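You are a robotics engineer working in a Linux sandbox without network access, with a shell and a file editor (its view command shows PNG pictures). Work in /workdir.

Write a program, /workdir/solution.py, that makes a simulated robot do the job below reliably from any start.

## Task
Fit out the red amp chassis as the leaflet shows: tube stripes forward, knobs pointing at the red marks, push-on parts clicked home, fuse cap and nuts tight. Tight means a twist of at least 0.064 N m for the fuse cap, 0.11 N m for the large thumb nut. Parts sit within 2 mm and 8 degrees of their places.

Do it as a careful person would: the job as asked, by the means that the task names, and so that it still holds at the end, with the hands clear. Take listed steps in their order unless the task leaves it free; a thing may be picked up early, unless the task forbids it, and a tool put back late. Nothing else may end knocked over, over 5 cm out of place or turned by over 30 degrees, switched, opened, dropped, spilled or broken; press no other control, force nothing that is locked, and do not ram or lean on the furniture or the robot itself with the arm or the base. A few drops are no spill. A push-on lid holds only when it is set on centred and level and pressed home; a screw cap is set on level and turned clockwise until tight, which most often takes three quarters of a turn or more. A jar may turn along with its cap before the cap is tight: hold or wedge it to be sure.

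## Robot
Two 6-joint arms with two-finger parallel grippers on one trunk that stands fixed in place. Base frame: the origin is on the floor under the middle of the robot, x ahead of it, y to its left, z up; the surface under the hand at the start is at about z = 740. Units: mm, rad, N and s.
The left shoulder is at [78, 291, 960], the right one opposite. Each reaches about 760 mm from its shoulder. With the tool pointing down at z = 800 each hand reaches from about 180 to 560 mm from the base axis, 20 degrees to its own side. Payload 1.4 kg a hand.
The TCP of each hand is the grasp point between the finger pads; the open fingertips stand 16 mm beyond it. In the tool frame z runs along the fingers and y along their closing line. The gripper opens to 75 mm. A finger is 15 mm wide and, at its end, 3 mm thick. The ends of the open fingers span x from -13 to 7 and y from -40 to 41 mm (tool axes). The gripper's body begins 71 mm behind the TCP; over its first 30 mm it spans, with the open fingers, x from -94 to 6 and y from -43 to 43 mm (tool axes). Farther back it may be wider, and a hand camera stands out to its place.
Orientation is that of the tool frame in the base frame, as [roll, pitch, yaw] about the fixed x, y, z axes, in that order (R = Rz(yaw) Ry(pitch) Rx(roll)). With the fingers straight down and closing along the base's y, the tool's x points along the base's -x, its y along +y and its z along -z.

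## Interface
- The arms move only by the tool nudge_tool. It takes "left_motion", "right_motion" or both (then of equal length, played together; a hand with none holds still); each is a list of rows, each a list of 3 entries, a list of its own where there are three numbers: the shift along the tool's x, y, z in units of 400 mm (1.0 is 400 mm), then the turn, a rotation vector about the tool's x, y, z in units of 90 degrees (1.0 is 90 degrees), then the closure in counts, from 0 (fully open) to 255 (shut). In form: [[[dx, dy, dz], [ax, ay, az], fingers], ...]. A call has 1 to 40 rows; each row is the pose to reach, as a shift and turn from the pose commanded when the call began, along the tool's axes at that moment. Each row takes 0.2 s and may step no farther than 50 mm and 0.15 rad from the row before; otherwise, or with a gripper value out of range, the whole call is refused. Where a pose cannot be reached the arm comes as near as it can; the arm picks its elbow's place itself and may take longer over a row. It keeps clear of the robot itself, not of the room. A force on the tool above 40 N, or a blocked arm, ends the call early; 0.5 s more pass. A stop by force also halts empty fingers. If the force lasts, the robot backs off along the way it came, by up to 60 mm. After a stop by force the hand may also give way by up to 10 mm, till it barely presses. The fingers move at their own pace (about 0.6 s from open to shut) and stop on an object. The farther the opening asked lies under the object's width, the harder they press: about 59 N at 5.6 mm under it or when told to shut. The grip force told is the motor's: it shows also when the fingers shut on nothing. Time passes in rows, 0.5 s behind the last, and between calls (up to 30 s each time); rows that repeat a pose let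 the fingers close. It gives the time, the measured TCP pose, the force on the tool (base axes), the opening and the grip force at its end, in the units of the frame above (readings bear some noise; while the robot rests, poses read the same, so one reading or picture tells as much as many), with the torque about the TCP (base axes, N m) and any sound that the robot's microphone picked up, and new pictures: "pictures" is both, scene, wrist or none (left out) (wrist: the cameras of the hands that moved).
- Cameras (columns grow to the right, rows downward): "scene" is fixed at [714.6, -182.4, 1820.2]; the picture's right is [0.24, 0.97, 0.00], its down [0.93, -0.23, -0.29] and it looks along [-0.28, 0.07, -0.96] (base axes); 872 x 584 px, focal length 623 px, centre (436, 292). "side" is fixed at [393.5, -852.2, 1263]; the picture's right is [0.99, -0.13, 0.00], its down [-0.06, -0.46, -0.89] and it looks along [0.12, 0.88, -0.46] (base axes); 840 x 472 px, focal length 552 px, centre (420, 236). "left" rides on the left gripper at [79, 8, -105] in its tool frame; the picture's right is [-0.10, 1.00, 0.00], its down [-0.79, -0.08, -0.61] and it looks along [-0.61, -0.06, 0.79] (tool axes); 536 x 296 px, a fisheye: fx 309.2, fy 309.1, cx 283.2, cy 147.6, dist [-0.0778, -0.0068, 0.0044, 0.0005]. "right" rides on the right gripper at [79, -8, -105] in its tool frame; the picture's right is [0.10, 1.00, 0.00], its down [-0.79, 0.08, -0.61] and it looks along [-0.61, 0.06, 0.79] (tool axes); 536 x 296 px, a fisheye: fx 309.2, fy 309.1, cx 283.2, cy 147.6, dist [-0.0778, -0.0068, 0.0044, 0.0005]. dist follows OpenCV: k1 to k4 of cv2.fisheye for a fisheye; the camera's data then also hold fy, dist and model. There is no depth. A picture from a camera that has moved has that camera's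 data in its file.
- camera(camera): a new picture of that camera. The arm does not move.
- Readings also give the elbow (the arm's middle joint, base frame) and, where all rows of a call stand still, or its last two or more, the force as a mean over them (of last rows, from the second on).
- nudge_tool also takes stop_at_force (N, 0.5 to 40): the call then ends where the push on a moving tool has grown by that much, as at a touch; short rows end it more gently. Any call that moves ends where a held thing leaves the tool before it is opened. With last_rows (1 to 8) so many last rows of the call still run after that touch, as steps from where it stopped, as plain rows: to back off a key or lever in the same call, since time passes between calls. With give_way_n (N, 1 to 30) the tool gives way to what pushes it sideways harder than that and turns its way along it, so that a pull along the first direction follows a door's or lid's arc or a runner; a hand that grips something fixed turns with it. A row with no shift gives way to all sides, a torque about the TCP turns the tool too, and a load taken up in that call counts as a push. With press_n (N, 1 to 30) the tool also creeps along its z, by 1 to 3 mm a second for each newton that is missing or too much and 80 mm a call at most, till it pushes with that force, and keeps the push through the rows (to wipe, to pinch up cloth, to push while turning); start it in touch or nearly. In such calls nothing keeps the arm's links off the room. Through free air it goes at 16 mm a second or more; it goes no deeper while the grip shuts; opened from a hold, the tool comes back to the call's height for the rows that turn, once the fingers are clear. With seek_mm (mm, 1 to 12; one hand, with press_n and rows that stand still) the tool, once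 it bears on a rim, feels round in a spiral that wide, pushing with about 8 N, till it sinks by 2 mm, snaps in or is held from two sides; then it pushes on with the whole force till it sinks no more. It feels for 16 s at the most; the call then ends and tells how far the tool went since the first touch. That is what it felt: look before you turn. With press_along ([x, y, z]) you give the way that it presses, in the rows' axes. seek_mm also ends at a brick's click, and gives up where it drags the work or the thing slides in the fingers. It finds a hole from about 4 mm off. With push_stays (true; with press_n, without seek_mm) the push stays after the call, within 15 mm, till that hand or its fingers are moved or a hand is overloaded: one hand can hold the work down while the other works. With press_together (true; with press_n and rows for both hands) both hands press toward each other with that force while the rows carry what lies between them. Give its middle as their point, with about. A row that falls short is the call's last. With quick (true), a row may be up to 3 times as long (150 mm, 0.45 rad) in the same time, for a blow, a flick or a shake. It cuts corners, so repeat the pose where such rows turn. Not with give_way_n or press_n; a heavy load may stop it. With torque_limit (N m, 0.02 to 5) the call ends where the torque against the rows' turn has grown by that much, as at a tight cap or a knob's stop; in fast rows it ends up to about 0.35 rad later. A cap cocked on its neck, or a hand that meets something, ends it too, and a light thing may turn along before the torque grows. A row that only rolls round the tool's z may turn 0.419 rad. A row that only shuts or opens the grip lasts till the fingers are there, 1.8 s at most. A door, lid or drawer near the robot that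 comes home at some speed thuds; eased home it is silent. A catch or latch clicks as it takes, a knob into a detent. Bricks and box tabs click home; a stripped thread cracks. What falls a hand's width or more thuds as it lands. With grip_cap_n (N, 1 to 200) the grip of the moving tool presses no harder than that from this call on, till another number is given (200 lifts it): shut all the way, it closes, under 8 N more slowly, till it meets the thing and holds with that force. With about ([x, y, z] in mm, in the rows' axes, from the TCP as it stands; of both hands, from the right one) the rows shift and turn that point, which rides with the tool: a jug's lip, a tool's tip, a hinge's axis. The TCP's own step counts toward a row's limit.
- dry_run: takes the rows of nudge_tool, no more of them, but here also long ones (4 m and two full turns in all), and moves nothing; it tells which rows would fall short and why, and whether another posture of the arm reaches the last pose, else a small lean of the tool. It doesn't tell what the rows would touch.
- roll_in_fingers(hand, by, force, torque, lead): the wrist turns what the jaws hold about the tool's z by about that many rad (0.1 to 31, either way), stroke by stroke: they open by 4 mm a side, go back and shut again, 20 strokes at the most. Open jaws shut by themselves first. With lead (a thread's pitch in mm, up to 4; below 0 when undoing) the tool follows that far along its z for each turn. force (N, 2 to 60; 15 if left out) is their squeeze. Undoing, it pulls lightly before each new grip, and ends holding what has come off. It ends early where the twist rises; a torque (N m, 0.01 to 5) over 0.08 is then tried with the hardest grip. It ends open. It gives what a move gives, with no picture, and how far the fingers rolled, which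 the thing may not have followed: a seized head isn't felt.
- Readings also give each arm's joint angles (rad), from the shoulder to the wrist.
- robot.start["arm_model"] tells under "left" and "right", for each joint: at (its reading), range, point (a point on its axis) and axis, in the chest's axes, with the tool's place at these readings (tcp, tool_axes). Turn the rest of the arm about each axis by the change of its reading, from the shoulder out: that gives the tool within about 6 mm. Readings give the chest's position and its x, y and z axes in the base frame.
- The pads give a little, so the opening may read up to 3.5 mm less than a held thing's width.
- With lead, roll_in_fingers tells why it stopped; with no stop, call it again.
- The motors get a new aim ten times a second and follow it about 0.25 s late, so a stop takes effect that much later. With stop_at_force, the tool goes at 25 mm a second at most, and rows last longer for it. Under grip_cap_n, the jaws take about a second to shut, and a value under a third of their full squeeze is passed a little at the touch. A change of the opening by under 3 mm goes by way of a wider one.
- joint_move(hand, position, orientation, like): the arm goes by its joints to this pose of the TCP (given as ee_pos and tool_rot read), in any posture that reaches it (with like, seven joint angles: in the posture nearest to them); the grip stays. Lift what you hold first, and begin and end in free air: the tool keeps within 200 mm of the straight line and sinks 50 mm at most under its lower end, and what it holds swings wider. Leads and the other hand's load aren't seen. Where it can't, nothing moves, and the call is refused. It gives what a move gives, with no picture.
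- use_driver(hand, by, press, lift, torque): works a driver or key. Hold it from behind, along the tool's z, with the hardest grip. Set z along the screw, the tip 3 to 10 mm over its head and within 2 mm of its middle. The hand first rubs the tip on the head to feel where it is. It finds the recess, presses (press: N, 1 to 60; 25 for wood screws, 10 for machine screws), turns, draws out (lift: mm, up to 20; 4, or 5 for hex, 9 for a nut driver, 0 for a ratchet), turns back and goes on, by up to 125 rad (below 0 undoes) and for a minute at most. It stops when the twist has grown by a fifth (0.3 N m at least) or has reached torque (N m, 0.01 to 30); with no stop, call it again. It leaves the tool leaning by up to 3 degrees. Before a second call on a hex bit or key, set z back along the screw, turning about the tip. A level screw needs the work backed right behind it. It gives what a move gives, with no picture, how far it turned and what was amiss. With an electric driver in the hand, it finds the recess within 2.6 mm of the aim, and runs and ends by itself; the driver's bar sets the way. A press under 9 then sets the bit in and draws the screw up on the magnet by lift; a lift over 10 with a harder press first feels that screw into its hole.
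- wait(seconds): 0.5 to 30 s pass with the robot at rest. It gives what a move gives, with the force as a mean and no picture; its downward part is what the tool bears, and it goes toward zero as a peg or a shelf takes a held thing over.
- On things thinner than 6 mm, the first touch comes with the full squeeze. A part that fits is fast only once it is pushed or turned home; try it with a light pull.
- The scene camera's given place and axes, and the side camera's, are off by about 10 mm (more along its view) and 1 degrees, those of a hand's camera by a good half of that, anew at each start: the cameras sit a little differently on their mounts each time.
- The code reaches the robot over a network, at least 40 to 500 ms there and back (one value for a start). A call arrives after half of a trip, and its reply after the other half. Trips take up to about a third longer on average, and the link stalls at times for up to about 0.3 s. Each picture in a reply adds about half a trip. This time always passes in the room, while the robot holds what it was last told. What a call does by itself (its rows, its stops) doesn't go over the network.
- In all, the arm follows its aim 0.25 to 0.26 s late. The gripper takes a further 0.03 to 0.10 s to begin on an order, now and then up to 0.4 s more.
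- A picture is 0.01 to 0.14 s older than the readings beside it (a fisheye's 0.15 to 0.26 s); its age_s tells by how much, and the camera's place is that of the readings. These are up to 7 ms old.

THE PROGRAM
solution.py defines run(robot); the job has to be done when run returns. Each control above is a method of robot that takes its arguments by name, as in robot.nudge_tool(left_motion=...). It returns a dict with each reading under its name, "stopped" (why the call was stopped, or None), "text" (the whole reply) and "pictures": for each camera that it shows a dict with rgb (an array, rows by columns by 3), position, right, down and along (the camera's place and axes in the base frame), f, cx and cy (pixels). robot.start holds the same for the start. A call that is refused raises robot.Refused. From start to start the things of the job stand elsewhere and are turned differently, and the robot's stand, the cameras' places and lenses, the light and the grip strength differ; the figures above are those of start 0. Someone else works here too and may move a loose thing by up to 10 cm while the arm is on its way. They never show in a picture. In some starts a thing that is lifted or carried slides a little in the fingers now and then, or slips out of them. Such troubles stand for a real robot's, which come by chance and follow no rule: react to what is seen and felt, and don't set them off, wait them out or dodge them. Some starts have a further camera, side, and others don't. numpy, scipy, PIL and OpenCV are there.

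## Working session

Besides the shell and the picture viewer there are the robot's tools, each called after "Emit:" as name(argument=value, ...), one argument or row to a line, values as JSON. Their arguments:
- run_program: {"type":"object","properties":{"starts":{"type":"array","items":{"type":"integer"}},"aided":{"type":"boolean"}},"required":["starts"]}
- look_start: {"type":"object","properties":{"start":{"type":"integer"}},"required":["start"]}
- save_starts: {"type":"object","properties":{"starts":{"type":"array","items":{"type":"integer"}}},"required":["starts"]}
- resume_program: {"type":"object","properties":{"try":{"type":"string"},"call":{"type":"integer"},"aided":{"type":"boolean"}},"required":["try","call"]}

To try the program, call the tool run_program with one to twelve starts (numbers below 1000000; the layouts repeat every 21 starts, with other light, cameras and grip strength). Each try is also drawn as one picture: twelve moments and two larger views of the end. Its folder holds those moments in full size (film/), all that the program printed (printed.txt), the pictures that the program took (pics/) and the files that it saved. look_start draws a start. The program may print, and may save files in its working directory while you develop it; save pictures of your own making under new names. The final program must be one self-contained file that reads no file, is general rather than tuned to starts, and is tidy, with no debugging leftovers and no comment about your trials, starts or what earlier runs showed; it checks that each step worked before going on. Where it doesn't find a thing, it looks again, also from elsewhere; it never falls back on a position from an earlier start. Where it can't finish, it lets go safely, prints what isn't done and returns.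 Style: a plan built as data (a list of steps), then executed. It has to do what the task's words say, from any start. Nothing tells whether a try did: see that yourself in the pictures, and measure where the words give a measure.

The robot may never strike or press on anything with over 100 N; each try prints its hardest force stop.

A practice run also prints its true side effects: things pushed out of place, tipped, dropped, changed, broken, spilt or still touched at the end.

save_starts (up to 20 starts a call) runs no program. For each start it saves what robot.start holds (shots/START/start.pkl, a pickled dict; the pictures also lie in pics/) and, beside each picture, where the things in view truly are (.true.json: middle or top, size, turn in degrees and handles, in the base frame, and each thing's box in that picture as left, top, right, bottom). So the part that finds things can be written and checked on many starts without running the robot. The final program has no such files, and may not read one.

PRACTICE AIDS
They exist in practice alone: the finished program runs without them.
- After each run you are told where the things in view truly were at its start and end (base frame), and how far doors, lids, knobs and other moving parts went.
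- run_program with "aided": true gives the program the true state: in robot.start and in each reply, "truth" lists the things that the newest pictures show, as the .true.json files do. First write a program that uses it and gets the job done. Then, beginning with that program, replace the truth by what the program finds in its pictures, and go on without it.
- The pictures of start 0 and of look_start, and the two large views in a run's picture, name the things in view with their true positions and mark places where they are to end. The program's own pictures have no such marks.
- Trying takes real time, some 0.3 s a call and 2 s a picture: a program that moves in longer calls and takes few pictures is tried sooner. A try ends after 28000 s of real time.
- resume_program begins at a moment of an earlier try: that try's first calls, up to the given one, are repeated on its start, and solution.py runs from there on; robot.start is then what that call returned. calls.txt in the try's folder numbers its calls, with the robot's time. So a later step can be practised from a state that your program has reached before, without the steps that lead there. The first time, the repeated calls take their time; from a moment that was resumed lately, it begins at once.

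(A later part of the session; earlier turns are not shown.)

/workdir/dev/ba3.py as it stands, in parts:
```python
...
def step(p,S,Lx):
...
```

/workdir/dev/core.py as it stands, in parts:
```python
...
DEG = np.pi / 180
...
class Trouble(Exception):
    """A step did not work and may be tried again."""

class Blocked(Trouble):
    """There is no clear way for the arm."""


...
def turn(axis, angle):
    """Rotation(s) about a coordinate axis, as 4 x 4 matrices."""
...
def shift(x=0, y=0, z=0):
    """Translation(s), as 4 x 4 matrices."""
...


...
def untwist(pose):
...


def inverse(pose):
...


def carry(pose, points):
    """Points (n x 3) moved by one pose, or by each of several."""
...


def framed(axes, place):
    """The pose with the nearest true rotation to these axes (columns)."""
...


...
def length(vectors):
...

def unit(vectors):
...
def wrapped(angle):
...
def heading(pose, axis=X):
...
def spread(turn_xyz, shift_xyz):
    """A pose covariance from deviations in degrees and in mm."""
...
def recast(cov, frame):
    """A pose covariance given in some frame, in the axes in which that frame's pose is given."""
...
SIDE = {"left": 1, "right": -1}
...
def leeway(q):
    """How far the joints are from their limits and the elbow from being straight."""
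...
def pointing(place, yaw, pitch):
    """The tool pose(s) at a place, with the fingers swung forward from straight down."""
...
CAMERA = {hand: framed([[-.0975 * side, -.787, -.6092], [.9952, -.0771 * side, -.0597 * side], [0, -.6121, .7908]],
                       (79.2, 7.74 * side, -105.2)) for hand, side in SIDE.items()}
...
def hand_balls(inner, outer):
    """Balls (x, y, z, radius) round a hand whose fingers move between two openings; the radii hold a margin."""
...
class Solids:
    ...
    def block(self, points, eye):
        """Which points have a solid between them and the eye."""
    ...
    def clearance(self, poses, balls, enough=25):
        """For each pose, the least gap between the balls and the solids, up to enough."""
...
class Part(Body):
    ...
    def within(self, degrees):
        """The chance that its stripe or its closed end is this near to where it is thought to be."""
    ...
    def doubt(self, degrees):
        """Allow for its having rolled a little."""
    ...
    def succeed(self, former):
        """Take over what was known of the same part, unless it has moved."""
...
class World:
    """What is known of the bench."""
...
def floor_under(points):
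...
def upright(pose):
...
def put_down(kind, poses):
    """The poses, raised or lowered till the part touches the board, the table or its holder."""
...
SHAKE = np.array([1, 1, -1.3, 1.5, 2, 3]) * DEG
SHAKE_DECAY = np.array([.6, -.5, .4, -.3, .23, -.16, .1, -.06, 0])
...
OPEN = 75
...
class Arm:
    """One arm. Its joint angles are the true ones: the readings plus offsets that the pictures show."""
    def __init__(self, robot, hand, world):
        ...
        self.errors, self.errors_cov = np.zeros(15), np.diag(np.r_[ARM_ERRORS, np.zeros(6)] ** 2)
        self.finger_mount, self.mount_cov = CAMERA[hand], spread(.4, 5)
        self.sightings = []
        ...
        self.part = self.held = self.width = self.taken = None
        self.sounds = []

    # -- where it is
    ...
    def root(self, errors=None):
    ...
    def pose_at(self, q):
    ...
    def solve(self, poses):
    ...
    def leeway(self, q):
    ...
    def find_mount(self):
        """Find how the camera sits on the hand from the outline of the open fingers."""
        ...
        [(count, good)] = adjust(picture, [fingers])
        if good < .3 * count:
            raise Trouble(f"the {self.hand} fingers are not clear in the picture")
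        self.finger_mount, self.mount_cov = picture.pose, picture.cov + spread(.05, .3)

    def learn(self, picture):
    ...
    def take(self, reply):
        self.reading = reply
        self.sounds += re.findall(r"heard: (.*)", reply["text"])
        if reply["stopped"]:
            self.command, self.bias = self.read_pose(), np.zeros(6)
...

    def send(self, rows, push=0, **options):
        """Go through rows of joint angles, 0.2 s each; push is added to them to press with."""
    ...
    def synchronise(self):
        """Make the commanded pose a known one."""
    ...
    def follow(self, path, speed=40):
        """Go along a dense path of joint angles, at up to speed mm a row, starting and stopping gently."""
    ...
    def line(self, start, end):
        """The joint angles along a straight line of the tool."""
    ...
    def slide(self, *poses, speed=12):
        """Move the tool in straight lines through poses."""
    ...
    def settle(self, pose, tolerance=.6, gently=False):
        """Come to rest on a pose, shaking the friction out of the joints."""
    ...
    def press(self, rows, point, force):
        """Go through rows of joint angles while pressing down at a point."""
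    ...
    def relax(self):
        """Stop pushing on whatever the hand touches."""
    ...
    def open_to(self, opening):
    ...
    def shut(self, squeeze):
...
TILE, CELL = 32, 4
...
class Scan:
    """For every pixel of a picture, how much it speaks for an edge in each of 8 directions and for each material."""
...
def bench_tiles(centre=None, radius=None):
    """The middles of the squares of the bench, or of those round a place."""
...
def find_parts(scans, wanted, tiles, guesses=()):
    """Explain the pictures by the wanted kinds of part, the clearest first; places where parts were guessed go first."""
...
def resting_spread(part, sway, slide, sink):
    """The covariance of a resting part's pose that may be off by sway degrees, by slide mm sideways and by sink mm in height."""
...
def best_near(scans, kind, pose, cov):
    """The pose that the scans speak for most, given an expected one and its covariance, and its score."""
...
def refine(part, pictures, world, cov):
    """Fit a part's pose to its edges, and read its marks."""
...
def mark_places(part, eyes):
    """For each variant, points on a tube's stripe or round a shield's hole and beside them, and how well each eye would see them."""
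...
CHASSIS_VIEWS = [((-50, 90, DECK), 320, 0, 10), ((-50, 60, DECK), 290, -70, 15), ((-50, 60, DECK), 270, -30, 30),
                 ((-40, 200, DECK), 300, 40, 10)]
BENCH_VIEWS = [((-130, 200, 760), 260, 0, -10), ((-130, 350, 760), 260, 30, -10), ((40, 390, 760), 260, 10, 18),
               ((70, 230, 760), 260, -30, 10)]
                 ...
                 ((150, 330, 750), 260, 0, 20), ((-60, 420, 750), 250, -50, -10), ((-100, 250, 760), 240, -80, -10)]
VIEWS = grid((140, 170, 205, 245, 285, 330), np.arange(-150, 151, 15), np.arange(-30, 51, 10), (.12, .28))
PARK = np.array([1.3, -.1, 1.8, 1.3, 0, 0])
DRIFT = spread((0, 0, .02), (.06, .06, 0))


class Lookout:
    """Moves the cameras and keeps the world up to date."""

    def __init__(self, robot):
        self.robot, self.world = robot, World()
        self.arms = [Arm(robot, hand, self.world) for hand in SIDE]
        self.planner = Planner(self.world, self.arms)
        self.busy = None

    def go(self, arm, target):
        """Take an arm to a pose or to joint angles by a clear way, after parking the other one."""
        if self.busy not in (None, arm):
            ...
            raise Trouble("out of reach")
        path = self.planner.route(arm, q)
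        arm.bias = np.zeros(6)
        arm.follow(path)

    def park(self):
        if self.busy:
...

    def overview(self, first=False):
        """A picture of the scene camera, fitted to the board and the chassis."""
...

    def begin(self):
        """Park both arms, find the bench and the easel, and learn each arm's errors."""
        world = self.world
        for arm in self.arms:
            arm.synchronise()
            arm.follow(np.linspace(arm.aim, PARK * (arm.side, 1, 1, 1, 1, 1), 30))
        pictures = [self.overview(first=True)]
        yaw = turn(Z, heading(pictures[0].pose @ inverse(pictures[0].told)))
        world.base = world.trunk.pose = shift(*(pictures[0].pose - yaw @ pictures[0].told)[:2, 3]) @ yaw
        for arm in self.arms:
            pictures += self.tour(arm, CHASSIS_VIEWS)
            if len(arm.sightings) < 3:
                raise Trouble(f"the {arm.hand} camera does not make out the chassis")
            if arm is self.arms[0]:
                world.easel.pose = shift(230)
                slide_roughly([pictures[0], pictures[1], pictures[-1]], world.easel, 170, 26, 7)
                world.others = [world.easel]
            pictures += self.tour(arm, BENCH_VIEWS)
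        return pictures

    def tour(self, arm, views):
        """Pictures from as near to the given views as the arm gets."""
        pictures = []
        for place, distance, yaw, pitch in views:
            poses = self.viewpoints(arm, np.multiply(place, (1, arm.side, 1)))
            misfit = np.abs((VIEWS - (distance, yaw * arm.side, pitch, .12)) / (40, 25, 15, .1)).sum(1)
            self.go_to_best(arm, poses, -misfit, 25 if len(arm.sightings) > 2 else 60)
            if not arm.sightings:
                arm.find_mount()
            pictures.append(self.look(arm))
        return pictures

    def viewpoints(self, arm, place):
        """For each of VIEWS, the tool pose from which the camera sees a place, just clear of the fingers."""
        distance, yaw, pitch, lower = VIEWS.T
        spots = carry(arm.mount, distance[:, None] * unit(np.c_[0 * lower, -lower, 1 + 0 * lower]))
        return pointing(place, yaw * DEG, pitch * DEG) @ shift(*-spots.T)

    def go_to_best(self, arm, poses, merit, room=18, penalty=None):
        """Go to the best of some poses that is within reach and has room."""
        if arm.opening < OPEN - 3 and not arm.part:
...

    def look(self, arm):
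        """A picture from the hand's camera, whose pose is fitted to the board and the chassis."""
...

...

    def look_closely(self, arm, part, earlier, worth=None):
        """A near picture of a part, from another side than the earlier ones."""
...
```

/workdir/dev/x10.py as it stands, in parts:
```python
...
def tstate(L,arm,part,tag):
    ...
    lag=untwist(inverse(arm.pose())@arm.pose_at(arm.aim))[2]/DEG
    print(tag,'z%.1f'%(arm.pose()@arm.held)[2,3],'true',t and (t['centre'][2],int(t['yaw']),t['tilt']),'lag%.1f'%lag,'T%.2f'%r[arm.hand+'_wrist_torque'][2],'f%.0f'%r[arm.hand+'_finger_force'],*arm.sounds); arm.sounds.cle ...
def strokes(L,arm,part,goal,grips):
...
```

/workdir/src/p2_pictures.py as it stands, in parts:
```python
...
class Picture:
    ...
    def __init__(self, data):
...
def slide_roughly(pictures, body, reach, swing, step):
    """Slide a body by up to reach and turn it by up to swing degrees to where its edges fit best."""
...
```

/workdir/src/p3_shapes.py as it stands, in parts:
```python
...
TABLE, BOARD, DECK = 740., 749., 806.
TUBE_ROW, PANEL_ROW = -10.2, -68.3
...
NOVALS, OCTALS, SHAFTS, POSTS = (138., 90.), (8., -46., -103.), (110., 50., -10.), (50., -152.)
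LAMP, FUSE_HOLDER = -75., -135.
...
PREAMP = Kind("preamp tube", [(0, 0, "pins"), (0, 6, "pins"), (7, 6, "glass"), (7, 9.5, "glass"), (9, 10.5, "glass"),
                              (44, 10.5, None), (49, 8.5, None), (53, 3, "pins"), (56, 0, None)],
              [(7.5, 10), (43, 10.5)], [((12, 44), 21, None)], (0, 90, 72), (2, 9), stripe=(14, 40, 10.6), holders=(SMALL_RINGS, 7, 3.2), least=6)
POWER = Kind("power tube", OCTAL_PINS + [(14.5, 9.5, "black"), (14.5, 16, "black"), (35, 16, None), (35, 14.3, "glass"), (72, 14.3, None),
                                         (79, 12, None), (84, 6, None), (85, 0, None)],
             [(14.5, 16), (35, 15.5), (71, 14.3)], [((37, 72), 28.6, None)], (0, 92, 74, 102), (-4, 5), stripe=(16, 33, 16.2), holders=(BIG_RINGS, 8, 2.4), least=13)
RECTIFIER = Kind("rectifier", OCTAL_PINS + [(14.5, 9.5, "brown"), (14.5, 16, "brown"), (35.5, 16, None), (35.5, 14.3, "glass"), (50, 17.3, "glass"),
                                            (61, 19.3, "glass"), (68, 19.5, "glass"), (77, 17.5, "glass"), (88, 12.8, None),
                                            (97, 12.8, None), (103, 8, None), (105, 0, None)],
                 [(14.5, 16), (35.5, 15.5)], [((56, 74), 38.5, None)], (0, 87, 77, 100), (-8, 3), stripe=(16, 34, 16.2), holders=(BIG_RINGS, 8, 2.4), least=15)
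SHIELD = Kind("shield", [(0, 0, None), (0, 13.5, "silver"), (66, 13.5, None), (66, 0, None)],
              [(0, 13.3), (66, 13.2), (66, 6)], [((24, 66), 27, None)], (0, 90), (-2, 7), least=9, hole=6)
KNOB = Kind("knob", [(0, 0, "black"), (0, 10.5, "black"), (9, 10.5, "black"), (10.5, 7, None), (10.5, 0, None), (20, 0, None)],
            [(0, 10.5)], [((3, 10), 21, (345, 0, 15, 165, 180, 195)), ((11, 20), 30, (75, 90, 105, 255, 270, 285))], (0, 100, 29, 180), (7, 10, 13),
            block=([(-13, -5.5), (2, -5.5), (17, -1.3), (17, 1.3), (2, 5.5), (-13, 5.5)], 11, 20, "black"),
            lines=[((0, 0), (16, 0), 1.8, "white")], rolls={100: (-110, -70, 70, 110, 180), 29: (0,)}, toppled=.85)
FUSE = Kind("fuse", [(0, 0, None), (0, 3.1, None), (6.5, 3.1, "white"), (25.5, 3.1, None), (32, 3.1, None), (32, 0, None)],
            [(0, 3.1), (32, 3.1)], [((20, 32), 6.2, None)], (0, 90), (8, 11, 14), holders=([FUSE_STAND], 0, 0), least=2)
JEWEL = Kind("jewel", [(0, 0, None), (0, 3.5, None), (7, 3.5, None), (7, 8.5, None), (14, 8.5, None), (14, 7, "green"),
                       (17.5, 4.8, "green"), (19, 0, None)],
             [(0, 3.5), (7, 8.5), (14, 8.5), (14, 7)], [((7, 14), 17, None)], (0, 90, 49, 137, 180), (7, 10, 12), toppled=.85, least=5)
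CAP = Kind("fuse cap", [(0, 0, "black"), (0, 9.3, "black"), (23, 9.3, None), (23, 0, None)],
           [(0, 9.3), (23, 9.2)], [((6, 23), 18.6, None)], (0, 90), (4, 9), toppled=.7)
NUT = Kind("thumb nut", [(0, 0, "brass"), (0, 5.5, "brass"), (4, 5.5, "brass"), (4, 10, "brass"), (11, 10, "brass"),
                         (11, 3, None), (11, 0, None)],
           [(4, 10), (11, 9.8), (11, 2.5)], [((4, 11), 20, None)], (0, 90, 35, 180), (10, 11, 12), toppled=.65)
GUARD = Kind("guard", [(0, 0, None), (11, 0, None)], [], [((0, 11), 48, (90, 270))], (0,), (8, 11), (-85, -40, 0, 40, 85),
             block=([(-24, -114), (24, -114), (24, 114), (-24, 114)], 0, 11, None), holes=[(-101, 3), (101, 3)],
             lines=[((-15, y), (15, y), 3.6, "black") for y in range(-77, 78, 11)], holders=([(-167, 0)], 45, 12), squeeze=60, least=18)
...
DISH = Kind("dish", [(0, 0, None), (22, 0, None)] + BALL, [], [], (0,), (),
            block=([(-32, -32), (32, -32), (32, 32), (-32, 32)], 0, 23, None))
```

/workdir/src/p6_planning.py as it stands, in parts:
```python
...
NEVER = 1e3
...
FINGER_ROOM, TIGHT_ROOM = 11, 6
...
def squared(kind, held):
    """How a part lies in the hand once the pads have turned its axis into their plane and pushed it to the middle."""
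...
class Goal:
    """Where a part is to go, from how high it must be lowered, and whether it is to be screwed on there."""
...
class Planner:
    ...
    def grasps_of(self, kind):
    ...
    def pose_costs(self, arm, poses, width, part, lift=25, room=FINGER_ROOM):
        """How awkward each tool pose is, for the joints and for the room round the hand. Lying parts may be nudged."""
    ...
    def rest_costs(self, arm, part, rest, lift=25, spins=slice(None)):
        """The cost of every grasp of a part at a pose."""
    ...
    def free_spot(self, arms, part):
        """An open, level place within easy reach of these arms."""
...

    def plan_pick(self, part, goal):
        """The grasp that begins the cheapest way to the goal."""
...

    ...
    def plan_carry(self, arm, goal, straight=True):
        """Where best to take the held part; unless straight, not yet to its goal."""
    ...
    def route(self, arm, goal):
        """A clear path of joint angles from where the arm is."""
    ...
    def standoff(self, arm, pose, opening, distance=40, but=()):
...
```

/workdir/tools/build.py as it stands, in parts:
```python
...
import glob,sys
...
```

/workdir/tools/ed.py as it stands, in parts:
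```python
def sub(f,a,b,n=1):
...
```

```bash
cd /workdir; cat > /tmp/e.py <<'E'
from ed import *
between('p8','''BENCH_VIEWS =''','''VIEWS = grid''','')
sub('p8','''DRIFT = spread((0, 0, .02), (.06, .06, 0))

''','''DRIFT = spread((0, 0, .02), (.06, .06, 0))
OVER_ALL_PARTS = BOARD + RECTIFIER.height + 15


def sight(cameras, points):
    """How well each hand camera's pose shows each point, beside the open fingers."""
    x, y, z = np.moveaxis(np.float32(carry(inverse(cameras), points)), -1, 0)
    across, down = np.abs(x) / np.maximum(z, 1), y / np.maximum(z, 1)
    behind_fingers = (across < .6) & (down > np.where(across > .15, -.14, .2))
    return ((across < 1) & (np.abs(down) < .44) & ~behind_fingers) * np.minimum(270 ** 2 / (x * x + y * y + z * z), 1)

''')
between('p8','''    def __init__(self, robot):''','''    def park(self):''','''    def __init__(self, robot, kinds):
        self.robot, self.world, self.kinds = robot, World(), kinds
        self.arms = [Arm(robot, hand, self.world) for hand in SIDE]
        self.planner = Planner(self.world, self.arms)
        self.rng = np.random.default_rng(0)
        self.busy = None

    def go(self, arm, target):
        """Take an arm to a pose or to joint angles by a clear way, after parking the other one."""
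        if self.busy not in (None, arm):
            self.park()
        self.busy, arm.local = arm, np.eye(4)
        q = arm.solve(target) if target.ndim == 2 else target
        if arm.leeway(q) < -.01:
            raise Blocked("out of reach")
        path = self.planner.route(arm, q)
        arm.bias = np.zeros(6)
        arm.follow(path, 30 if arm.part else 40)

''')
between('p8','''    def begin(self):''','''    def look(self, arm):''','''    def begin(self):
        """Park both arms, find the bench and the easel, learn each arm's errors, and find the parts."""
        world = self.world
        for arm in self.arms:
            arm.synchronise()
            arm.follow(np.linspace(arm.aim, PARK * (arm.side, 1, 1, 1, 1, 1), 30))
        pictures = [self.overview(first=True)]
        yaw = turn(Z, heading(pictures[0].pose @ inverse(pictures[0].told)))
        world.base = world.trunk.pose = shift(*(pictures[0].pose - yaw @ pictures[0].told)[:2, 3]) @ yaw
        for arm in self.arms:
            pictures += self.calibrate(arm)
            if arm is self.arms[0]:
                world.easel.pose = shift(230)
                slide_roughly([pictures[0], pictures[1], pictures[-1]], world.easel, 170, 26, 7)
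                world.others = [world.easel]
            self.explore(arm, bench_tiles(), pictures)
        self.sort_out(pictures, bench_tiles())

    def calibrate(self, arm):
        """Pictures of the chassis from several sides, from which the arm learns its errors."""
        pictures = []
        for count, (place, distance, yaw, pitch) in enumerate(2 * CHASSIS_VIEWS):
            if count >= len(CHASSIS_VIEWS) and len(arm.sightings) >= 3:
                break
            poses = self.viewpoints(arm, np.multiply(place, (1, arm.side, 1)))
            misfit = np.abs((VIEWS - (distance, yaw * arm.side + 20 * (count > 3), pitch, .12)) / (40, 25, 15, .1)).sum(1)
            self.go_to_best(arm, poses, np.where(self.usable(arm, poses, 25 if len(arm.sightings) > 2 else 60), -misfit, -NEVER))
            if arm.mount_found or arm.find_mount():
                pictures.append(self.look(arm))
        if len(arm.sightings) < 3:
            raise Trouble(f"the {arm.hand} camera does not make out the chassis")
        return pictures

    def viewpoints(self, arm, place):
        """For each of VIEWS, the tool pose from which the camera sees a place, just clear of the fingers."""
        distance, yaw, pitch, lower = VIEWS.T
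        spots = carry(arm.mount, distance[:, None] * unit(np.c_[0 * lower, -lower, 1 + 0 * lower]))
        return pointing(np.transpose(place), yaw * DEG, pitch * DEG) @ shift(*-spots.T)

    def usable(self, arm, poses, room=18):
        """Which poses are within reach and have room for the open hand."""
        usable = arm.leeway(arm.solve(arm.local @ poses)) > .04
        usable[usable] = self.world.solids().clearance(poses[usable], hand_balls(OPEN, OPEN), room + 1) > room
        return usable

    def go_to_best(self, arm, poses, merit):
        """Go to the best of some poses to which there is a way, and open the hand."""
        merit = merit - np.abs(arm.solve(poses) - arm.aim).max(1) / 4
        for best in np.argsort(-merit)[:6]:
            try:
                if merit[best] > -NEVER / 2:
                    self.go(arm, poses[best])
                    return arm.open_to(OPEN) if arm.closure else None
            except Blocked:
                continue
        raise Blocked("no place to look from")

    def explore(self, arm, tiles, pictures, most=9):
        """Add pictures till they show the open squares of the bench on this arm's side from several sides."""
        cells = tiles + np.outer(floor_under(tiles) + 10, (0, 0, 1))
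        solids = self.world.solids([self.world.floor, *(part for part in self.world.parts if not part.fitted)])
        cells = cells[(solids.distance(cells) > 0) & (cells[:, Y] * arm.side > -TILE)]
        if not len(cells):
            return
        poses = self.viewpoints(arm, self.rng.choice(cells, len(VIEWS)))
        fingers = carry(poses, hand_balls(OPEN, OPEN)[::6, :3])
        poses = self.rng.permutation(poses[self.usable(arm, poses, 25) & (fingers[..., Z].min(1) > OVER_ALL_PARTS)])[:300]

        def shown(cameras):
            quality = sight(cameras, cells)
            for row, camera in zip(quality, cameras):
                row[row > 0] *= ~solids.block(cells[row > 0], camera[:3, 3])
            return quality, unit(np.float32(cameras[:, None, :3, 3] - cells))

        offers, directions = shown(poses @ arm.mount)
        fresh = [picture for picture in pictures if picture.fisheye]
        for count in range(most):
            for picture in fresh:
                [quality], [direction] = shown(picture.pose[None])
                offers *= 1 - quality * (.6 + .35 * np.exp(10 * ((directions * direction).sum(-1) - 1)))
            gains = offers.sum(1)
            if count and gains.max(initial=0) < min(4, .12 * len(cells)) or not len(gains):
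                return
            self.go_to_best(arm, poses, gains * 4 / gains.max())
            fresh = [self.look(arm)]
            pictures += fresh

    def missing(self):
        kinds = [*self.kinds, DISH]
        for part in self.world.parts:
            kinds.remove(part.shape)
        return kinds

    def sort_out(self, pictures, tiles):
        """Find anew the loose parts on some squares of the bench, and any that are missing."""
        world = self.world
        former = [part for part in world.parts if not part.fitted and length(tiles[:, :2] - part.middle[:2]).min() < TILE * .7]
        world.parts = [part for part in world.parts if part not in former]
        found = find_parts([Scan(picture, world, world.parts) for picture in pictures], self.missing(), tiles, former)
        self.take_in(found, former)

    def take_in(self, found, former):
        for part in found:
            for other in former:
                if other.shape is part.shape:
                    part.succeed(other)
        self.world.parts += found

    def search(self, centre=None):
        """Look over the bench again, all of it or round a place."""
        tiles, pictures = bench_tiles(centre, 125), []
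        if self.busy:
            self.rise(self.busy, OVER_ALL_PARTS - self.busy.pose()[Z, 3])
        for arm in sorted(self.arms, key=lambda arm: arm is not self.busy):
            self.explore(arm, tiles, pictures)
        self.park()
        self.sort_out([*pictures, self.overview()], tiles)

    def rise(self, arm, height):
        """Take the hand straight up, as far as it can."""
        path = arm.line(arm.pose(), shift(z=max(height, 0)) @ arm.pose())
        reached = np.cumprod(arm.leeway(path) > min(0, arm.leeway(path[0])) - .005).sum()
        if height > 0 and reached > 1:
            arm.follow(path[:reached], 12)

''')
between('p8','''    def look_closely(''',None,'''    def look_closely(self, arm, part, earlier):
        """A near picture of a part, from another side than the earlier ones and, if possible, facing its marks."""
        poses = self.viewpoints(arm, part.middle)
        eyes = (poses @ arm.mount)[:, :3, 3]
        views = unit(eyes - part.middle)
        merit = -VIEWS[:, 0] / 70 - np.maximum(part.shape.extent / 2 / VIEWS[:, 0] + VIEWS[:, 3] - .46, 0) * 15
        merit += self.rng.normal(size=len(merit)) / 10 - ((np.arcsin(views[:, Z]) / DEG - 47) / 22) ** 2
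        if earlier:
            cosines = views @ unit(np.array([picture.pose[:3, 3] for picture in earlier]) - part.middle).T
            merit += 3 * np.minimum(np.arccos(np.minimum(cosines.max(1), 1)), 1.05)
        if len(part.odds) > 1 and part.within(7) < .9:
            merit += 4 * mark_places(part, eyes)[1] @ part.chances
        best = np.flatnonzero(self.usable(arm, poses))
        best = best[np.argsort(-merit[best])][:150]
        solids, hull = self.world.solids([part]), carry(part.pose, part.shape.hull[::len(part.shape.hull) // 25])
        hull[:, Z] = np.maximum(hull[:, Z], floor_under(hull) + 2)
        self.go_to_best(arm, poses[best], merit[best] - [6 * solids.block(hull, eye).mean() for eye in eyes[best]])
        return self.look(arm)

    def inspect(self, part, pictures=(), strictness=1):
        """Measure a loose part from near by. Gives it as it was found, or nothing if it is not there."""
        world, kind, pictures, centre = self.world, part.shape, list(pictures), part.middle
        arm = min(self.arms, key=lambda arm: length(arm.root()[:3, 3] - centre) - 60 * (arm is self.busy))
        near = [other for other in world.parts if length(other.middle - centre) < 45 and not other.fitted and other.shape is not DISH]
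        for count in (2, 3):
            while len(pictures) < count:
                pictures.append(self.look_closely(arm, part, pictures))
            rest = [other for other in world.parts if other not in near]
            found = find_parts([Scan(picture, world, rest, centre) for picture in pictures], [other.shape for other in near],
                               bench_tiles(centre, 32), near)
            same = min((other for other in found if other.shape is kind), key=lambda other: length(other.middle - centre), default=None)
            if same and same.score > 1.6 * kind.least and length(same.middle - centre) < 15:
                break
        world.parts = rest
        self.take_in([other for other in found if other.score > other.shape.least * strictness], near)
        if same not in world.parts:
            return None
        refine(same, pictures, world, resting_spread(same, 3, 2, .8))
        for _ in range(2):
            if not same.known:
                pictures.append(self.look_closely(arm, same, pictures))
                refine(same, pictures[-1:], world, same.cov)
        return same

    def find(self, kind, favourite=None, pictures=()):
        """A loose part of this kind, freshly measured: the favourite, or else the one that is easiest to take."""
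        place = favourite and favourite.middle
        for attempt in range(6):
            parts = [part for part in self.world.parts if part.shape is kind and not part.fitted]
            if parts and (attempt or favourite in (None, *parts)):
                part = favourite if favourite in parts else min(parts, key=self.planner.effort)
                place, part = part.middle, self.inspect(part, pictures if part is favourite else (), .9 ** attempt)
                if part:
                    return part
            self.search(None if attempt in (2, 4) else place)
        raise Lost(f"cannot find a {kind.name}")
''')
sub('p1','''class Blocked(Trouble):''','''class Lost(Exception):
    """The job cannot go on."""


class Blocked(Trouble):''')
sub('p8','''raise Trouble(f"the {arm.hand} camera''','''raise Lost(f"the {arm.hand} camera''')
sub('p5','''        if good < .3 * count:
            raise Trouble(f"the {self.hand} fingers are not clear in the picture")
        self.finger_mount, self.mount_cov = picture.pose, picture.cov + spread(.05, .3)
''','''        self.mount_found = good > .3 * count
        if self.mount_found:
            self.finger_mount, self.mount_cov = picture.pose, picture.cov + spread(.05, .3)
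        return self.mount_found
''')
sub('p5','self.finger_mount, self.mount_cov = CAMERA[hand], spread(.4, 5)','self.finger_mount, self.mount_cov, self.mount_found = CAMERA[hand], spread(.4, 5), False')
sub('p6','''    def plan_pick(self''','''    def effort(self, part):
        """How hard it is to take a part and to stand it up."""
        costs = min((self.rest_costs(arm, part, part.pose) + self.grasps_of(part.shape).cost).min() for arm in self.arms)
        return min(costs, 20) + 3 * (not upright(part.pose)) + 10 * part.shape.least / part.score

    def plan_pick(self''')
E
PYTHONPATH=tools python3 /tmp/e.py; cat > src/p9_fitting.py <<'E'
# ---------------------------------------------------------------- handling and fitting

STILL = spread(1e-3, 1e-2)
SNUG, ASKEW = spread((.7, 1.5, .7), (1.3, .5, 1.3)), spread((8, 5, 8), (2.5, 1, 2.5))
SLIPPED = spread((1, 12, 1), (5, .5, 7))


def spiral(radius):
    """Sideways moves that wind outwards and end in the middle."""
    part = np.r_[np.linspace(0, 1, 30), .5, 0]
    return turn(Z, part * 7.5 * np.pi) @ shift(radius * part) @ turn(Z, -part * 7.5 * np.pi)


class Fitter(Lookout):
    """Takes the parts and fits them."""

    def seat(self, step):
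        return self.world.chassis.pose @ shift(*step.place)

    def goal(self, step, part):
        """The part's seat or, while its marks are unknown, a stand on which they should face the robot."""
        if part.known:
            return Goal(self.seat(step), step.hover, bool(step.twist))
        arm = min(self.arms, key=lambda arm: length(arm.root()[:3, 3] - part.middle))
        spot = self.planner.free_spot([arm], part)
        return Goal(spot @ turn(Z, np.arctan2(*(spot - arm.root())[1::-1, 3])))

    def fit(self, step):
        """Do one step of the plan, through as many grips and tries as it takes."""
        part, pictures, holder, tries = None, [], None, 0
        for _ in range(20):
            try:
                if not holder:
                    if not (part in self.world.parts and part.middle[Z] > DECK and self.on_seat(step, part, 15)):
                        part = self.find(step.kind, part, pictures)
                    pictures, move = [], self.planner.plan_pick(part, self.goal(step, part))
                    holder, tries = move.arm, 2 * (move.target is None)
                    self.pick(part, move, step.hover if part.middle[Z] > DECK else 30)
                move = self.planner.plan_carry(holder, self.goal(step, part), tries < 2)
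                if move.final and part.known:
                    if self.hover(holder, move.target, step.hover):
                        tries += 1
                        self.insert(holder, step, move.target, 3.5 + 1.5 * tries)
                        step.fasten(self, holder, step, move.target)
                        return self.check(holder, step, part)
                elif self.hover(holder, move.target, 20):
                    pictures, holder = [self.set_down(holder, move.target)], None
            except Trouble as trouble:
                print(f"{step.name}: {trouble}")
                holder = self.recover(holder, step)
        raise Lost(f"the {step.name} does not go on")

    def on_seat(self, step, part, reach):
        return length((part.pose - self.seat(step))[:3, 3]) < reach

    def recover(self, arm, step):
        """Get clear after some trouble. Gives the arm if it still holds its part."""
        if not (arm and arm.part):
            return None
        if self.holds(arm) and step.twist and length((arm.pose() @ arm.held - self.seat(step))[:3, 3]) < step.rims[0] - 2:
            self.release(arm)
        elif self.holds(arm):
            height = (arm.pose() @ arm.held - self.seat(step))[Z, 3]
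            self.rise(arm, step.hover - height if height > -15 else 20)
            return arm
        else:
            arm.part.pose = arm.pose() @ arm.held
            self.world.parts.remove(arm.part)
            arm.part = None
        return None

    # -- taking and putting down

    @staticmethod
    def holds(arm):
        return arm.opening > min(.55 * arm.width, arm.width - 4.5)

    def pick(self, part, move, lift):
        arm, kind = move.arm, part.shape
        self.go(arm, self.planner.standoff(arm, part.pose @ move.grasp, move.width + move.room), move.width + move.room + 1)
        picture, others = self.look(arm), [other for other in self.world.parts if other is not part]
        cov = resting_spread(part, 1.5, 1.2, .7)
        pose, score = best_near([Scan(picture, self.world, others, part.middle)], kind, part.pose, cov)
        if score < .15 * kind.least and not part.missed:
            part.missed.append(np.eye(4))
            raise Trouble("it is no longer where it was")
        part.pose = pose
        refine(part, [picture], self.world, cov)
        arm.slide(part.pose @ move.grasp)
        arm.settle(part.pose @ move.grasp, .8, gently=True)
        arm.shut(kind.squeeze)
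        arm.width, arm.taken = move.width, part.pose
        if not self.holds(arm) or arm.opening > move.width + 3:
            part.missed.append(part.pose @ move.grasp)
            self.let_go(arm, move.width + move.room)
            raise Trouble("the fingers did not close on it as they should")
        arm.part, arm.held, arm.width = part, squared(kind, inverse(arm.pose()) @ part.pose), min(move.width, arm.opening + 2)
        part.doubt(2 if upright(part.pose) else 6)
        self.rise(arm, lift)
        self.look_at_held(arm, SNUG if move.target is not None else ASKEW)

    def look_at_held(self, arm, cov=SNUG):
        """Measure how the part lies in the hand, where it may have slid."""
        if not self.holds(arm):
            raise Trouble("it has slipped out of the fingers")
        part, picture, kind = arm.part, self.look(arm), arm.part.shape
        tool = picture.pose @ inverse(arm.mount)
        scan = Scan(picture, self.world, [other for other in self.world.parts if other is not part], part.middle)
        covs = [recast(each, inverse(arm.held) @ shift(z=5)) + spread((0, 0, 6 * (kind is KNOB)), 0) for each in (cov, cov + SLIPPED)]
        (near, score), (far, more) = (best_near([scan], kind, part.pose, each) for each in covs)
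        part.pose = far if more > 1.25 * score + .3 * kind.least else near
        picture.cov = STILL
        refine(part, [picture], self.world, covs[0])
        arm.held = inverse(tool) @ part.pose

    def hover(self, arm, target, height):
        """Bring the held part over a target and look at both. Tells whether it lies in the hand as was thought."""
        held = arm.held
        self.go(arm, shift(z=height) @ target @ inverse(held))
        self.look_at_held(arm)
        change = untwist(inverse(held) @ arm.held)
        return length(change[:3]) < 10 * DEG and length(change[3:]) < 8

    def set_down(self, arm, target):
        """Stand or lay the held part on the bench. Gives a picture of it there."""
        part, hand = arm.part, target @ inverse(arm.held)
        arm.slide(shift(z=7) @ hand)
        arm.settle(shift(z=6) @ hand, 1)
        arm.slide(shift(z=-4) @ hand, speed=3)
        self.release(arm, TIGHT_ROOM + 1)
        part.pose, part.missed = put_down(part.shape, shift(*(part.pose - target)[:2, 3]) @ target), []
        part.doubt(2 if upright(target) else 10)
        return self.look(arm)

    def release(self, arm, room=FINGER_ROOM):
        arm.relax()
        arm.part.pose, arm.part = arm.pose() @ arm.held, None
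        self.let_go(arm, arm.width + room)

    def let_go(self, arm, opening):
        arm.open_to(opening)
        arm.slide(self.planner.standoff(arm, arm.pose(), opening))

    # -- fitting

    def height(self, arm, step):
        """How far the held part's underside still is over its seat."""
        hull = step.kind.hull
        return carry(arm.pose() @ arm.held, hull[hull[:, Z] == 0])[:, Z].max() - step.place[Z]

    def insert(self, arm, step, target, radius):
        """Lower the held part into its place, feeling round for the way in at each rim."""
        hand = target @ inverse(arm.held)
        for rim in step.rims:
            arm.slide(shift(z=rim + 5) @ hand)
            arm.settle(shift(z=rim + 3.5) @ hand)
            arm.slide(shift(z=rim - 5) @ hand, speed=3)
            for _ in range(3 if step.kind is GUARD else 1):
                arm.send(arm.solve(spiral(radius) @ shift(z=rim - 5) @ hand))
                arm.slide(shift(z=max(rim - 12, -2)) @ hand, speed=3)
                inside = self.play(arm) < 5 if step.twist else self.height(arm, step) < rim - min(rim / 2, 4)
                if inside:
                    break
            else:
                if step.kind.hole and rim == step.rims[0]:
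                    arm.part.odds = arm.part.odds - (3, 0)
                raise Trouble("it does not find its way in")

    def play(self, arm):
        """How far the hand gets when it is pushed 5 mm each way."""
        middle, places = arm.pose_at(arm.aim), []
        for x, y in (5, 0), (-5, 0), (0, 5), (0, -5):
            arm.send(arm.solve(shift(np.array([.5, 1, 1]) * x, np.array([.5, 1, 1]) * y) @ middle))
            places.append(arm.pose()[:2, 3])
        arm.send(arm.solve(middle) + SHAKE_DECAY[3:, None] * SHAKE)
        return max(length(places[0] - places[1]), length(places[2] - places[3]))

    def push_home(self, arm, point):
        """Press ever harder till something clicks."""
        for force in (4, 8, 14, 20):
            arm.press([arm.aim] * 2, point, force)
            if arm.clicked:
                break
        arm.send(arm.aim)
        return arm.clicked

    def click(self, arm, step, target):
        if not self.push_home(arm, target[:3, 3]):
            arm.part.doubt(25)
            raise Trouble("it does not click home")
        self.release(arm)

    def click_from_above(self, arm, step, target):
        """For a part that the fingers cannot take all the way: let go and press on its top."""
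        self.release(arm)
        tips = hand_balls(0, 0)[:, :3]
        hand = framed(arm.pose()[:3, :3], (0, 0, 0))
        lowest = carry(hand, tips[tips[:, Z] > 15])
        tip = np.average(lowest, 0, np.exp(-lowest[:, Z]))
        hand = shift(*target[:3, 3] - tip + (0, 0, step.kind.height)) @ hand
        if not arm.clicked:
            arm.shut(20)
            arm.slide(shift(z=20) @ hand, shift(z=8) @ hand)
            arm.settle(shift(z=7) @ hand)
            arm.slide(shift(z=-3) @ hand, speed=2)
            self.push_home(arm, target[:3, 3])
            arm.slide(shift(z=30) @ hand)
        if not arm.clicked:
            raise Trouble("it does not click home")

    def leave(self, arm, step, target):
        """For a part that only rests in its place."""
        arm.press([arm.aim] * 2, target[:3, 3], 3)
        if step.kind is GUARD:
            self.look_at_held(arm)
        if self.height(arm, step) > 4:
            raise Trouble("it does not go all the way down")
        self.release(arm)

    def screw(self, arm, step, target):
        """Turn the part clockwise, stroke by stroke, with so light a grip that the fingers slip once it is tight."""
        kind, grasp, height = step.kind, inverse(arm.held), self.height(arm, step)
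        angles = np.arange(-40, 41) * 5 * DEG
        costs = self.planner.pose_costs(arm, target @ turn(Z, angles) @ grasp, arm.width, arm.part, 8)
        free = costs < costs[37:41].min() + 4
        first = angles[40 + np.cumprod(free[41:]).sum()]
        last = angles[40 - max(np.cumprod(free[39::-1]).sum(), 4)]
        first, angle = min(first, last + 170 * DEG), 0
        last = max(last, first - 170 * DEG)
        squeeze, twists = step.twist / (.72 * kind.radius / 1000), []

        def sweep(start, end):
            return arm.solve(shift(z=height) @ target @ turn(Z, np.linspace(start, end, int(abs(end - start) / .125) + 2)) @ grasp)

        for _ in range(int(11 * 2 * np.pi / (first - last))):
            arm.shut(squeeze)
            rows = sweep(angle, last)
            arm.press([*rows, rows[-1], rows[-1]], target[:3, 3], 3)
            twists.append(arm.reading[arm.hand + "_wrist_torque"][Z])
            excess = np.array(twists[-2:]) - np.median(twists[:5])
            if len(twists) > 4 and excess.min() > 1.25 * step.twist:
                return self.release(arm)
            if len(twists) > 4 and excess.min() > .5 * step.twist:
                squeeze = min(squeeze * 1.2, 35)
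            height, angle = max(height - .8 * (angle - last) / (2 * np.pi), 0), first
            arm.open_to(arm.width + 8)
            arm.send(np.vstack([sweep(last, first), sweep(first, first)[0] + SHAKE_DECAY[3:, None] * SHAKE]))
        arm.shut(squeeze)
        raise Trouble("it does not get tight")

    def check(self, arm, step, part):
        """Look whether the part sits in its place and faces the right way."""
        kind, seat, world = step.kind, self.seat(step), self.world
        if kind.keyed:
            part.pose, part.odds, pictures = seat, np.zeros(len(part.odds)), [self.look(arm)]
            part.odds[np.r_[-4:5] % len(part.odds)] = 1.5
            cov = recast(spread((.4, .2, .4), (1, 1, 2.5)) + spread((2.5, 0, 0) if kind is GUARD else (0, 0, 8 * (kind is KNOB)), 0),
                         shift(*kind.middle))
            for count in (2, 3, 4):
                pictures.append(self.look_closely(arm, part, pictures))
                others = [other for other in world.parts if other is not part]
                scans = [Scan(picture, world, others, part.middle) for picture in pictures]
                part.pose, score = best_near(scans, kind, part.pose, cov)
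                refine(part, pictures[-1 - (count == 2):], world, cov)
                if part.within(5) > .8:
                    break
            off = inverse(seat) @ part.pose
            turned = abs(wrapped(heading(off) * 2) / 2 if kind is GUARD else heading(off))
            if not part.known or turned > 5.5 * DEG or carry(off, kind.hull[kind.hull[:, Z] == 0])[:, Z].max() > 4.5:
                raise Trouble("it does not sit as the leaflet shows")
        part.pose, part.fitted = seat, True

    def finish(self):
        """Put down whatever is held and take the hands away."""
        for arm in self.arms:
            if arm.part and self.holds(arm):
                target = self.planner.plan_carry(arm, Goal(self.planner.free_spot([arm], arm.part)), False).target
                self.go(arm, shift(z=20) @ target @ inverse(arm.held))
                self.set_down(arm, target)
        self.park()


# ---------------------------------------------------------------- the plan

@dataclass
class Step:
    name: str
    kind: Kind
    place: tuple          # of the part's origin on the chassis
    hover: float          # from how far over that place it is lowered
    rims: tuple           # at which heights it has to find its way in
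    fasten: object
    twist: float = 0      # in N m, at which it is tight


PLAN = [
    Step("first preamp tube", PREAMP, (TUBE_ROW, NOVALS[1], 810.3), 23, (9,), Fitter.click),
    Step("second preamp tube", PREAMP, (TUBE_ROW, NOVALS[0], 810.3), 23, (9,), Fitter.click),
    Step("first shield", SHIELD, (TUBE_ROW, NOVALS[1], DECK), 74, (55, 11.7), Fitter.click),
    Step("second shield", SHIELD, (TUBE_ROW, NOVALS[0], DECK), 74, (55, 11.7), Fitter.click),
    Step("rectifier", RECTIFIER, (TUBE_ROW, OCTALS[2], 806.5), 29, (15.5,), Fitter.click),
    Step("first power tube", POWER, (TUBE_ROW, OCTALS[0], 806.5), 29, (15.5,), Fitter.click),
    Step("second power tube", POWER, (TUBE_ROW, OCTALS[1], 806.5), 29, (15.5,), Fitter.click),
    Step("first knob", KNOB, (PANEL_ROW, SHAFTS[2], 807), 26, (13,), Fitter.click),
    Step("second knob", KNOB, (PANEL_ROW, SHAFTS[1], 807), 26, (13,), Fitter.click),
    Step("third knob", KNOB, (PANEL_ROW, SHAFTS[0], 807), 26, (13,), Fitter.click),
    Step("fuse", FUSE, (PANEL_ROW, FUSE_HOLDER, 805), 32, (19,), Fitter.leave),
    Step("pilot jewel", JEWEL, (PANEL_ROW, LAMP, 807.5), 20, (7,), Fitter.click_from_above),
    Step("fuse cap", CAP, (PANEL_ROW, FUSE_HOLDER, 818), 31, (6,), Fitter.screw, .064),
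    Step("guard", GUARD, (TUBE_ROW, np.mean(POSTS), 914.5), 25, (9.5,), Fitter.leave),
    Step("first thumb nut", NUT, (TUBE_ROW, POSTS[0], 925.5), 21, (7.5,), Fitter.screw, .11),
    Step("second thumb nut", NUT, (TUBE_ROW, POSTS[1], 925.5), 21, (7.5,), Fitter.screw, .11),
]


def run(robot):
    fitter, left = Fitter(robot, [step.kind for step in PLAN]), list(PLAN)
    try:
        fitter.begin()
        while left:
            fitter.fit(left[0])
            print("fitted:", left.pop(0).name)
    except (Lost, Trouble, robot.Refused) as reason:
        print(f"Stopped: {reason}. Not done: {', '.join(step.name for step in left)}.")
    try:
        fitter.finish()
    except (Trouble, robot.Refused) as reason:
        print(f"Could not clear the hands: {reason}.")
E
cat > /tmp/e.py <<'E'
from ed import *
sub('p8','''    def go(self, arm, target):
        """Take an arm to a pose or to joint angles by a clear way, after parking the other one."""''','''    def go(self, arm, target, opening=None):
        """Take an arm to a pose or to joint angles by a clear way, after parking the other one. The fingers narrow first, or widen last."""''')
sub('p8','''        path = self.planner.route(arm, q)
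        arm.bias = np.zeros(6)
        arm.follow(path, 30 if arm.part else 40)
''','''        if opening and opening < arm.opening - 1:
            arm.open_to(opening)
        path = self.planner.route(arm, q)
        arm.bias = np.zeros(6)
        arm.follow(path, 30 if arm.part else 40)
        if opening and opening > arm.opening + 1.5:
            arm.open_to(opening)
''')
sub('p8','''                    self.go(arm, poses[best])
                    return arm.open_to(OPEN) if arm.closure else None
''','''                    return self.go(arm, poses[best], OPEN)
''')
sub('p5','        self.sounds = []\n','        self.clicked = False\n')
sub('p5','''        self.sounds += re.findall(r"heard: (.*)", reply["text"])
''','''        self.clicked |= bool(re.search(r"heard:.*(snap|click)", reply["text"]))
''')
sub('p9','''        hand = target @ inverse(arm.held)
        for rim''','''        hand, arm.clicked = target @ inverse(arm.held), False
        for rim''')
E
PYTHONPATH=tools python3 /tmp/e.py; python3 tools/build.py; grep -h "heard" -r runs/009*/printed.txt runs/010*/calls.txt runs/009*/calls.txt 2>/dev/null | head -5; grep -h -i "snap" runs/009*/printed.txt | cut -c1-150 | head -20; head -c 600 runs/010_start*/calls.txt | head -12 | cut -c1-200
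```

```text
 F4 t212 [-10.3 137.3 806.1] F [-0.5  0.3  4. ] o 19.6 snap
 F4 t390 [-10.2 138.  805.2] F [-4.7  2.   3.1] o 27.4 snap
 F4 t267 [-65.9 107.9 805.6] F [-0.1 -0.1  1.1] o 29.7 snap
 F4 t477 [-66.3  50.2 806.8] F [1.5 0.6 2.9] o 29.4 snap
 F4 t218 [-10.3 -45.8 804.2] F [0.8 1.  3.7] o 27.0 snap
==> runs/010_start111/calls.txt <==
1 0.9 s joint_move
2 1.9 s joint_move
3 6.1 s nudge_tool
4 10.6 s nudge_tool
5 11.6 s nudge_tool
6 15.8 s nudge_tool
7 16.0 s camera
8 16.7 s camera
9 22.3 s nudge_tool
10 22.5 s camera
11 26.9 s nudge_tool
```

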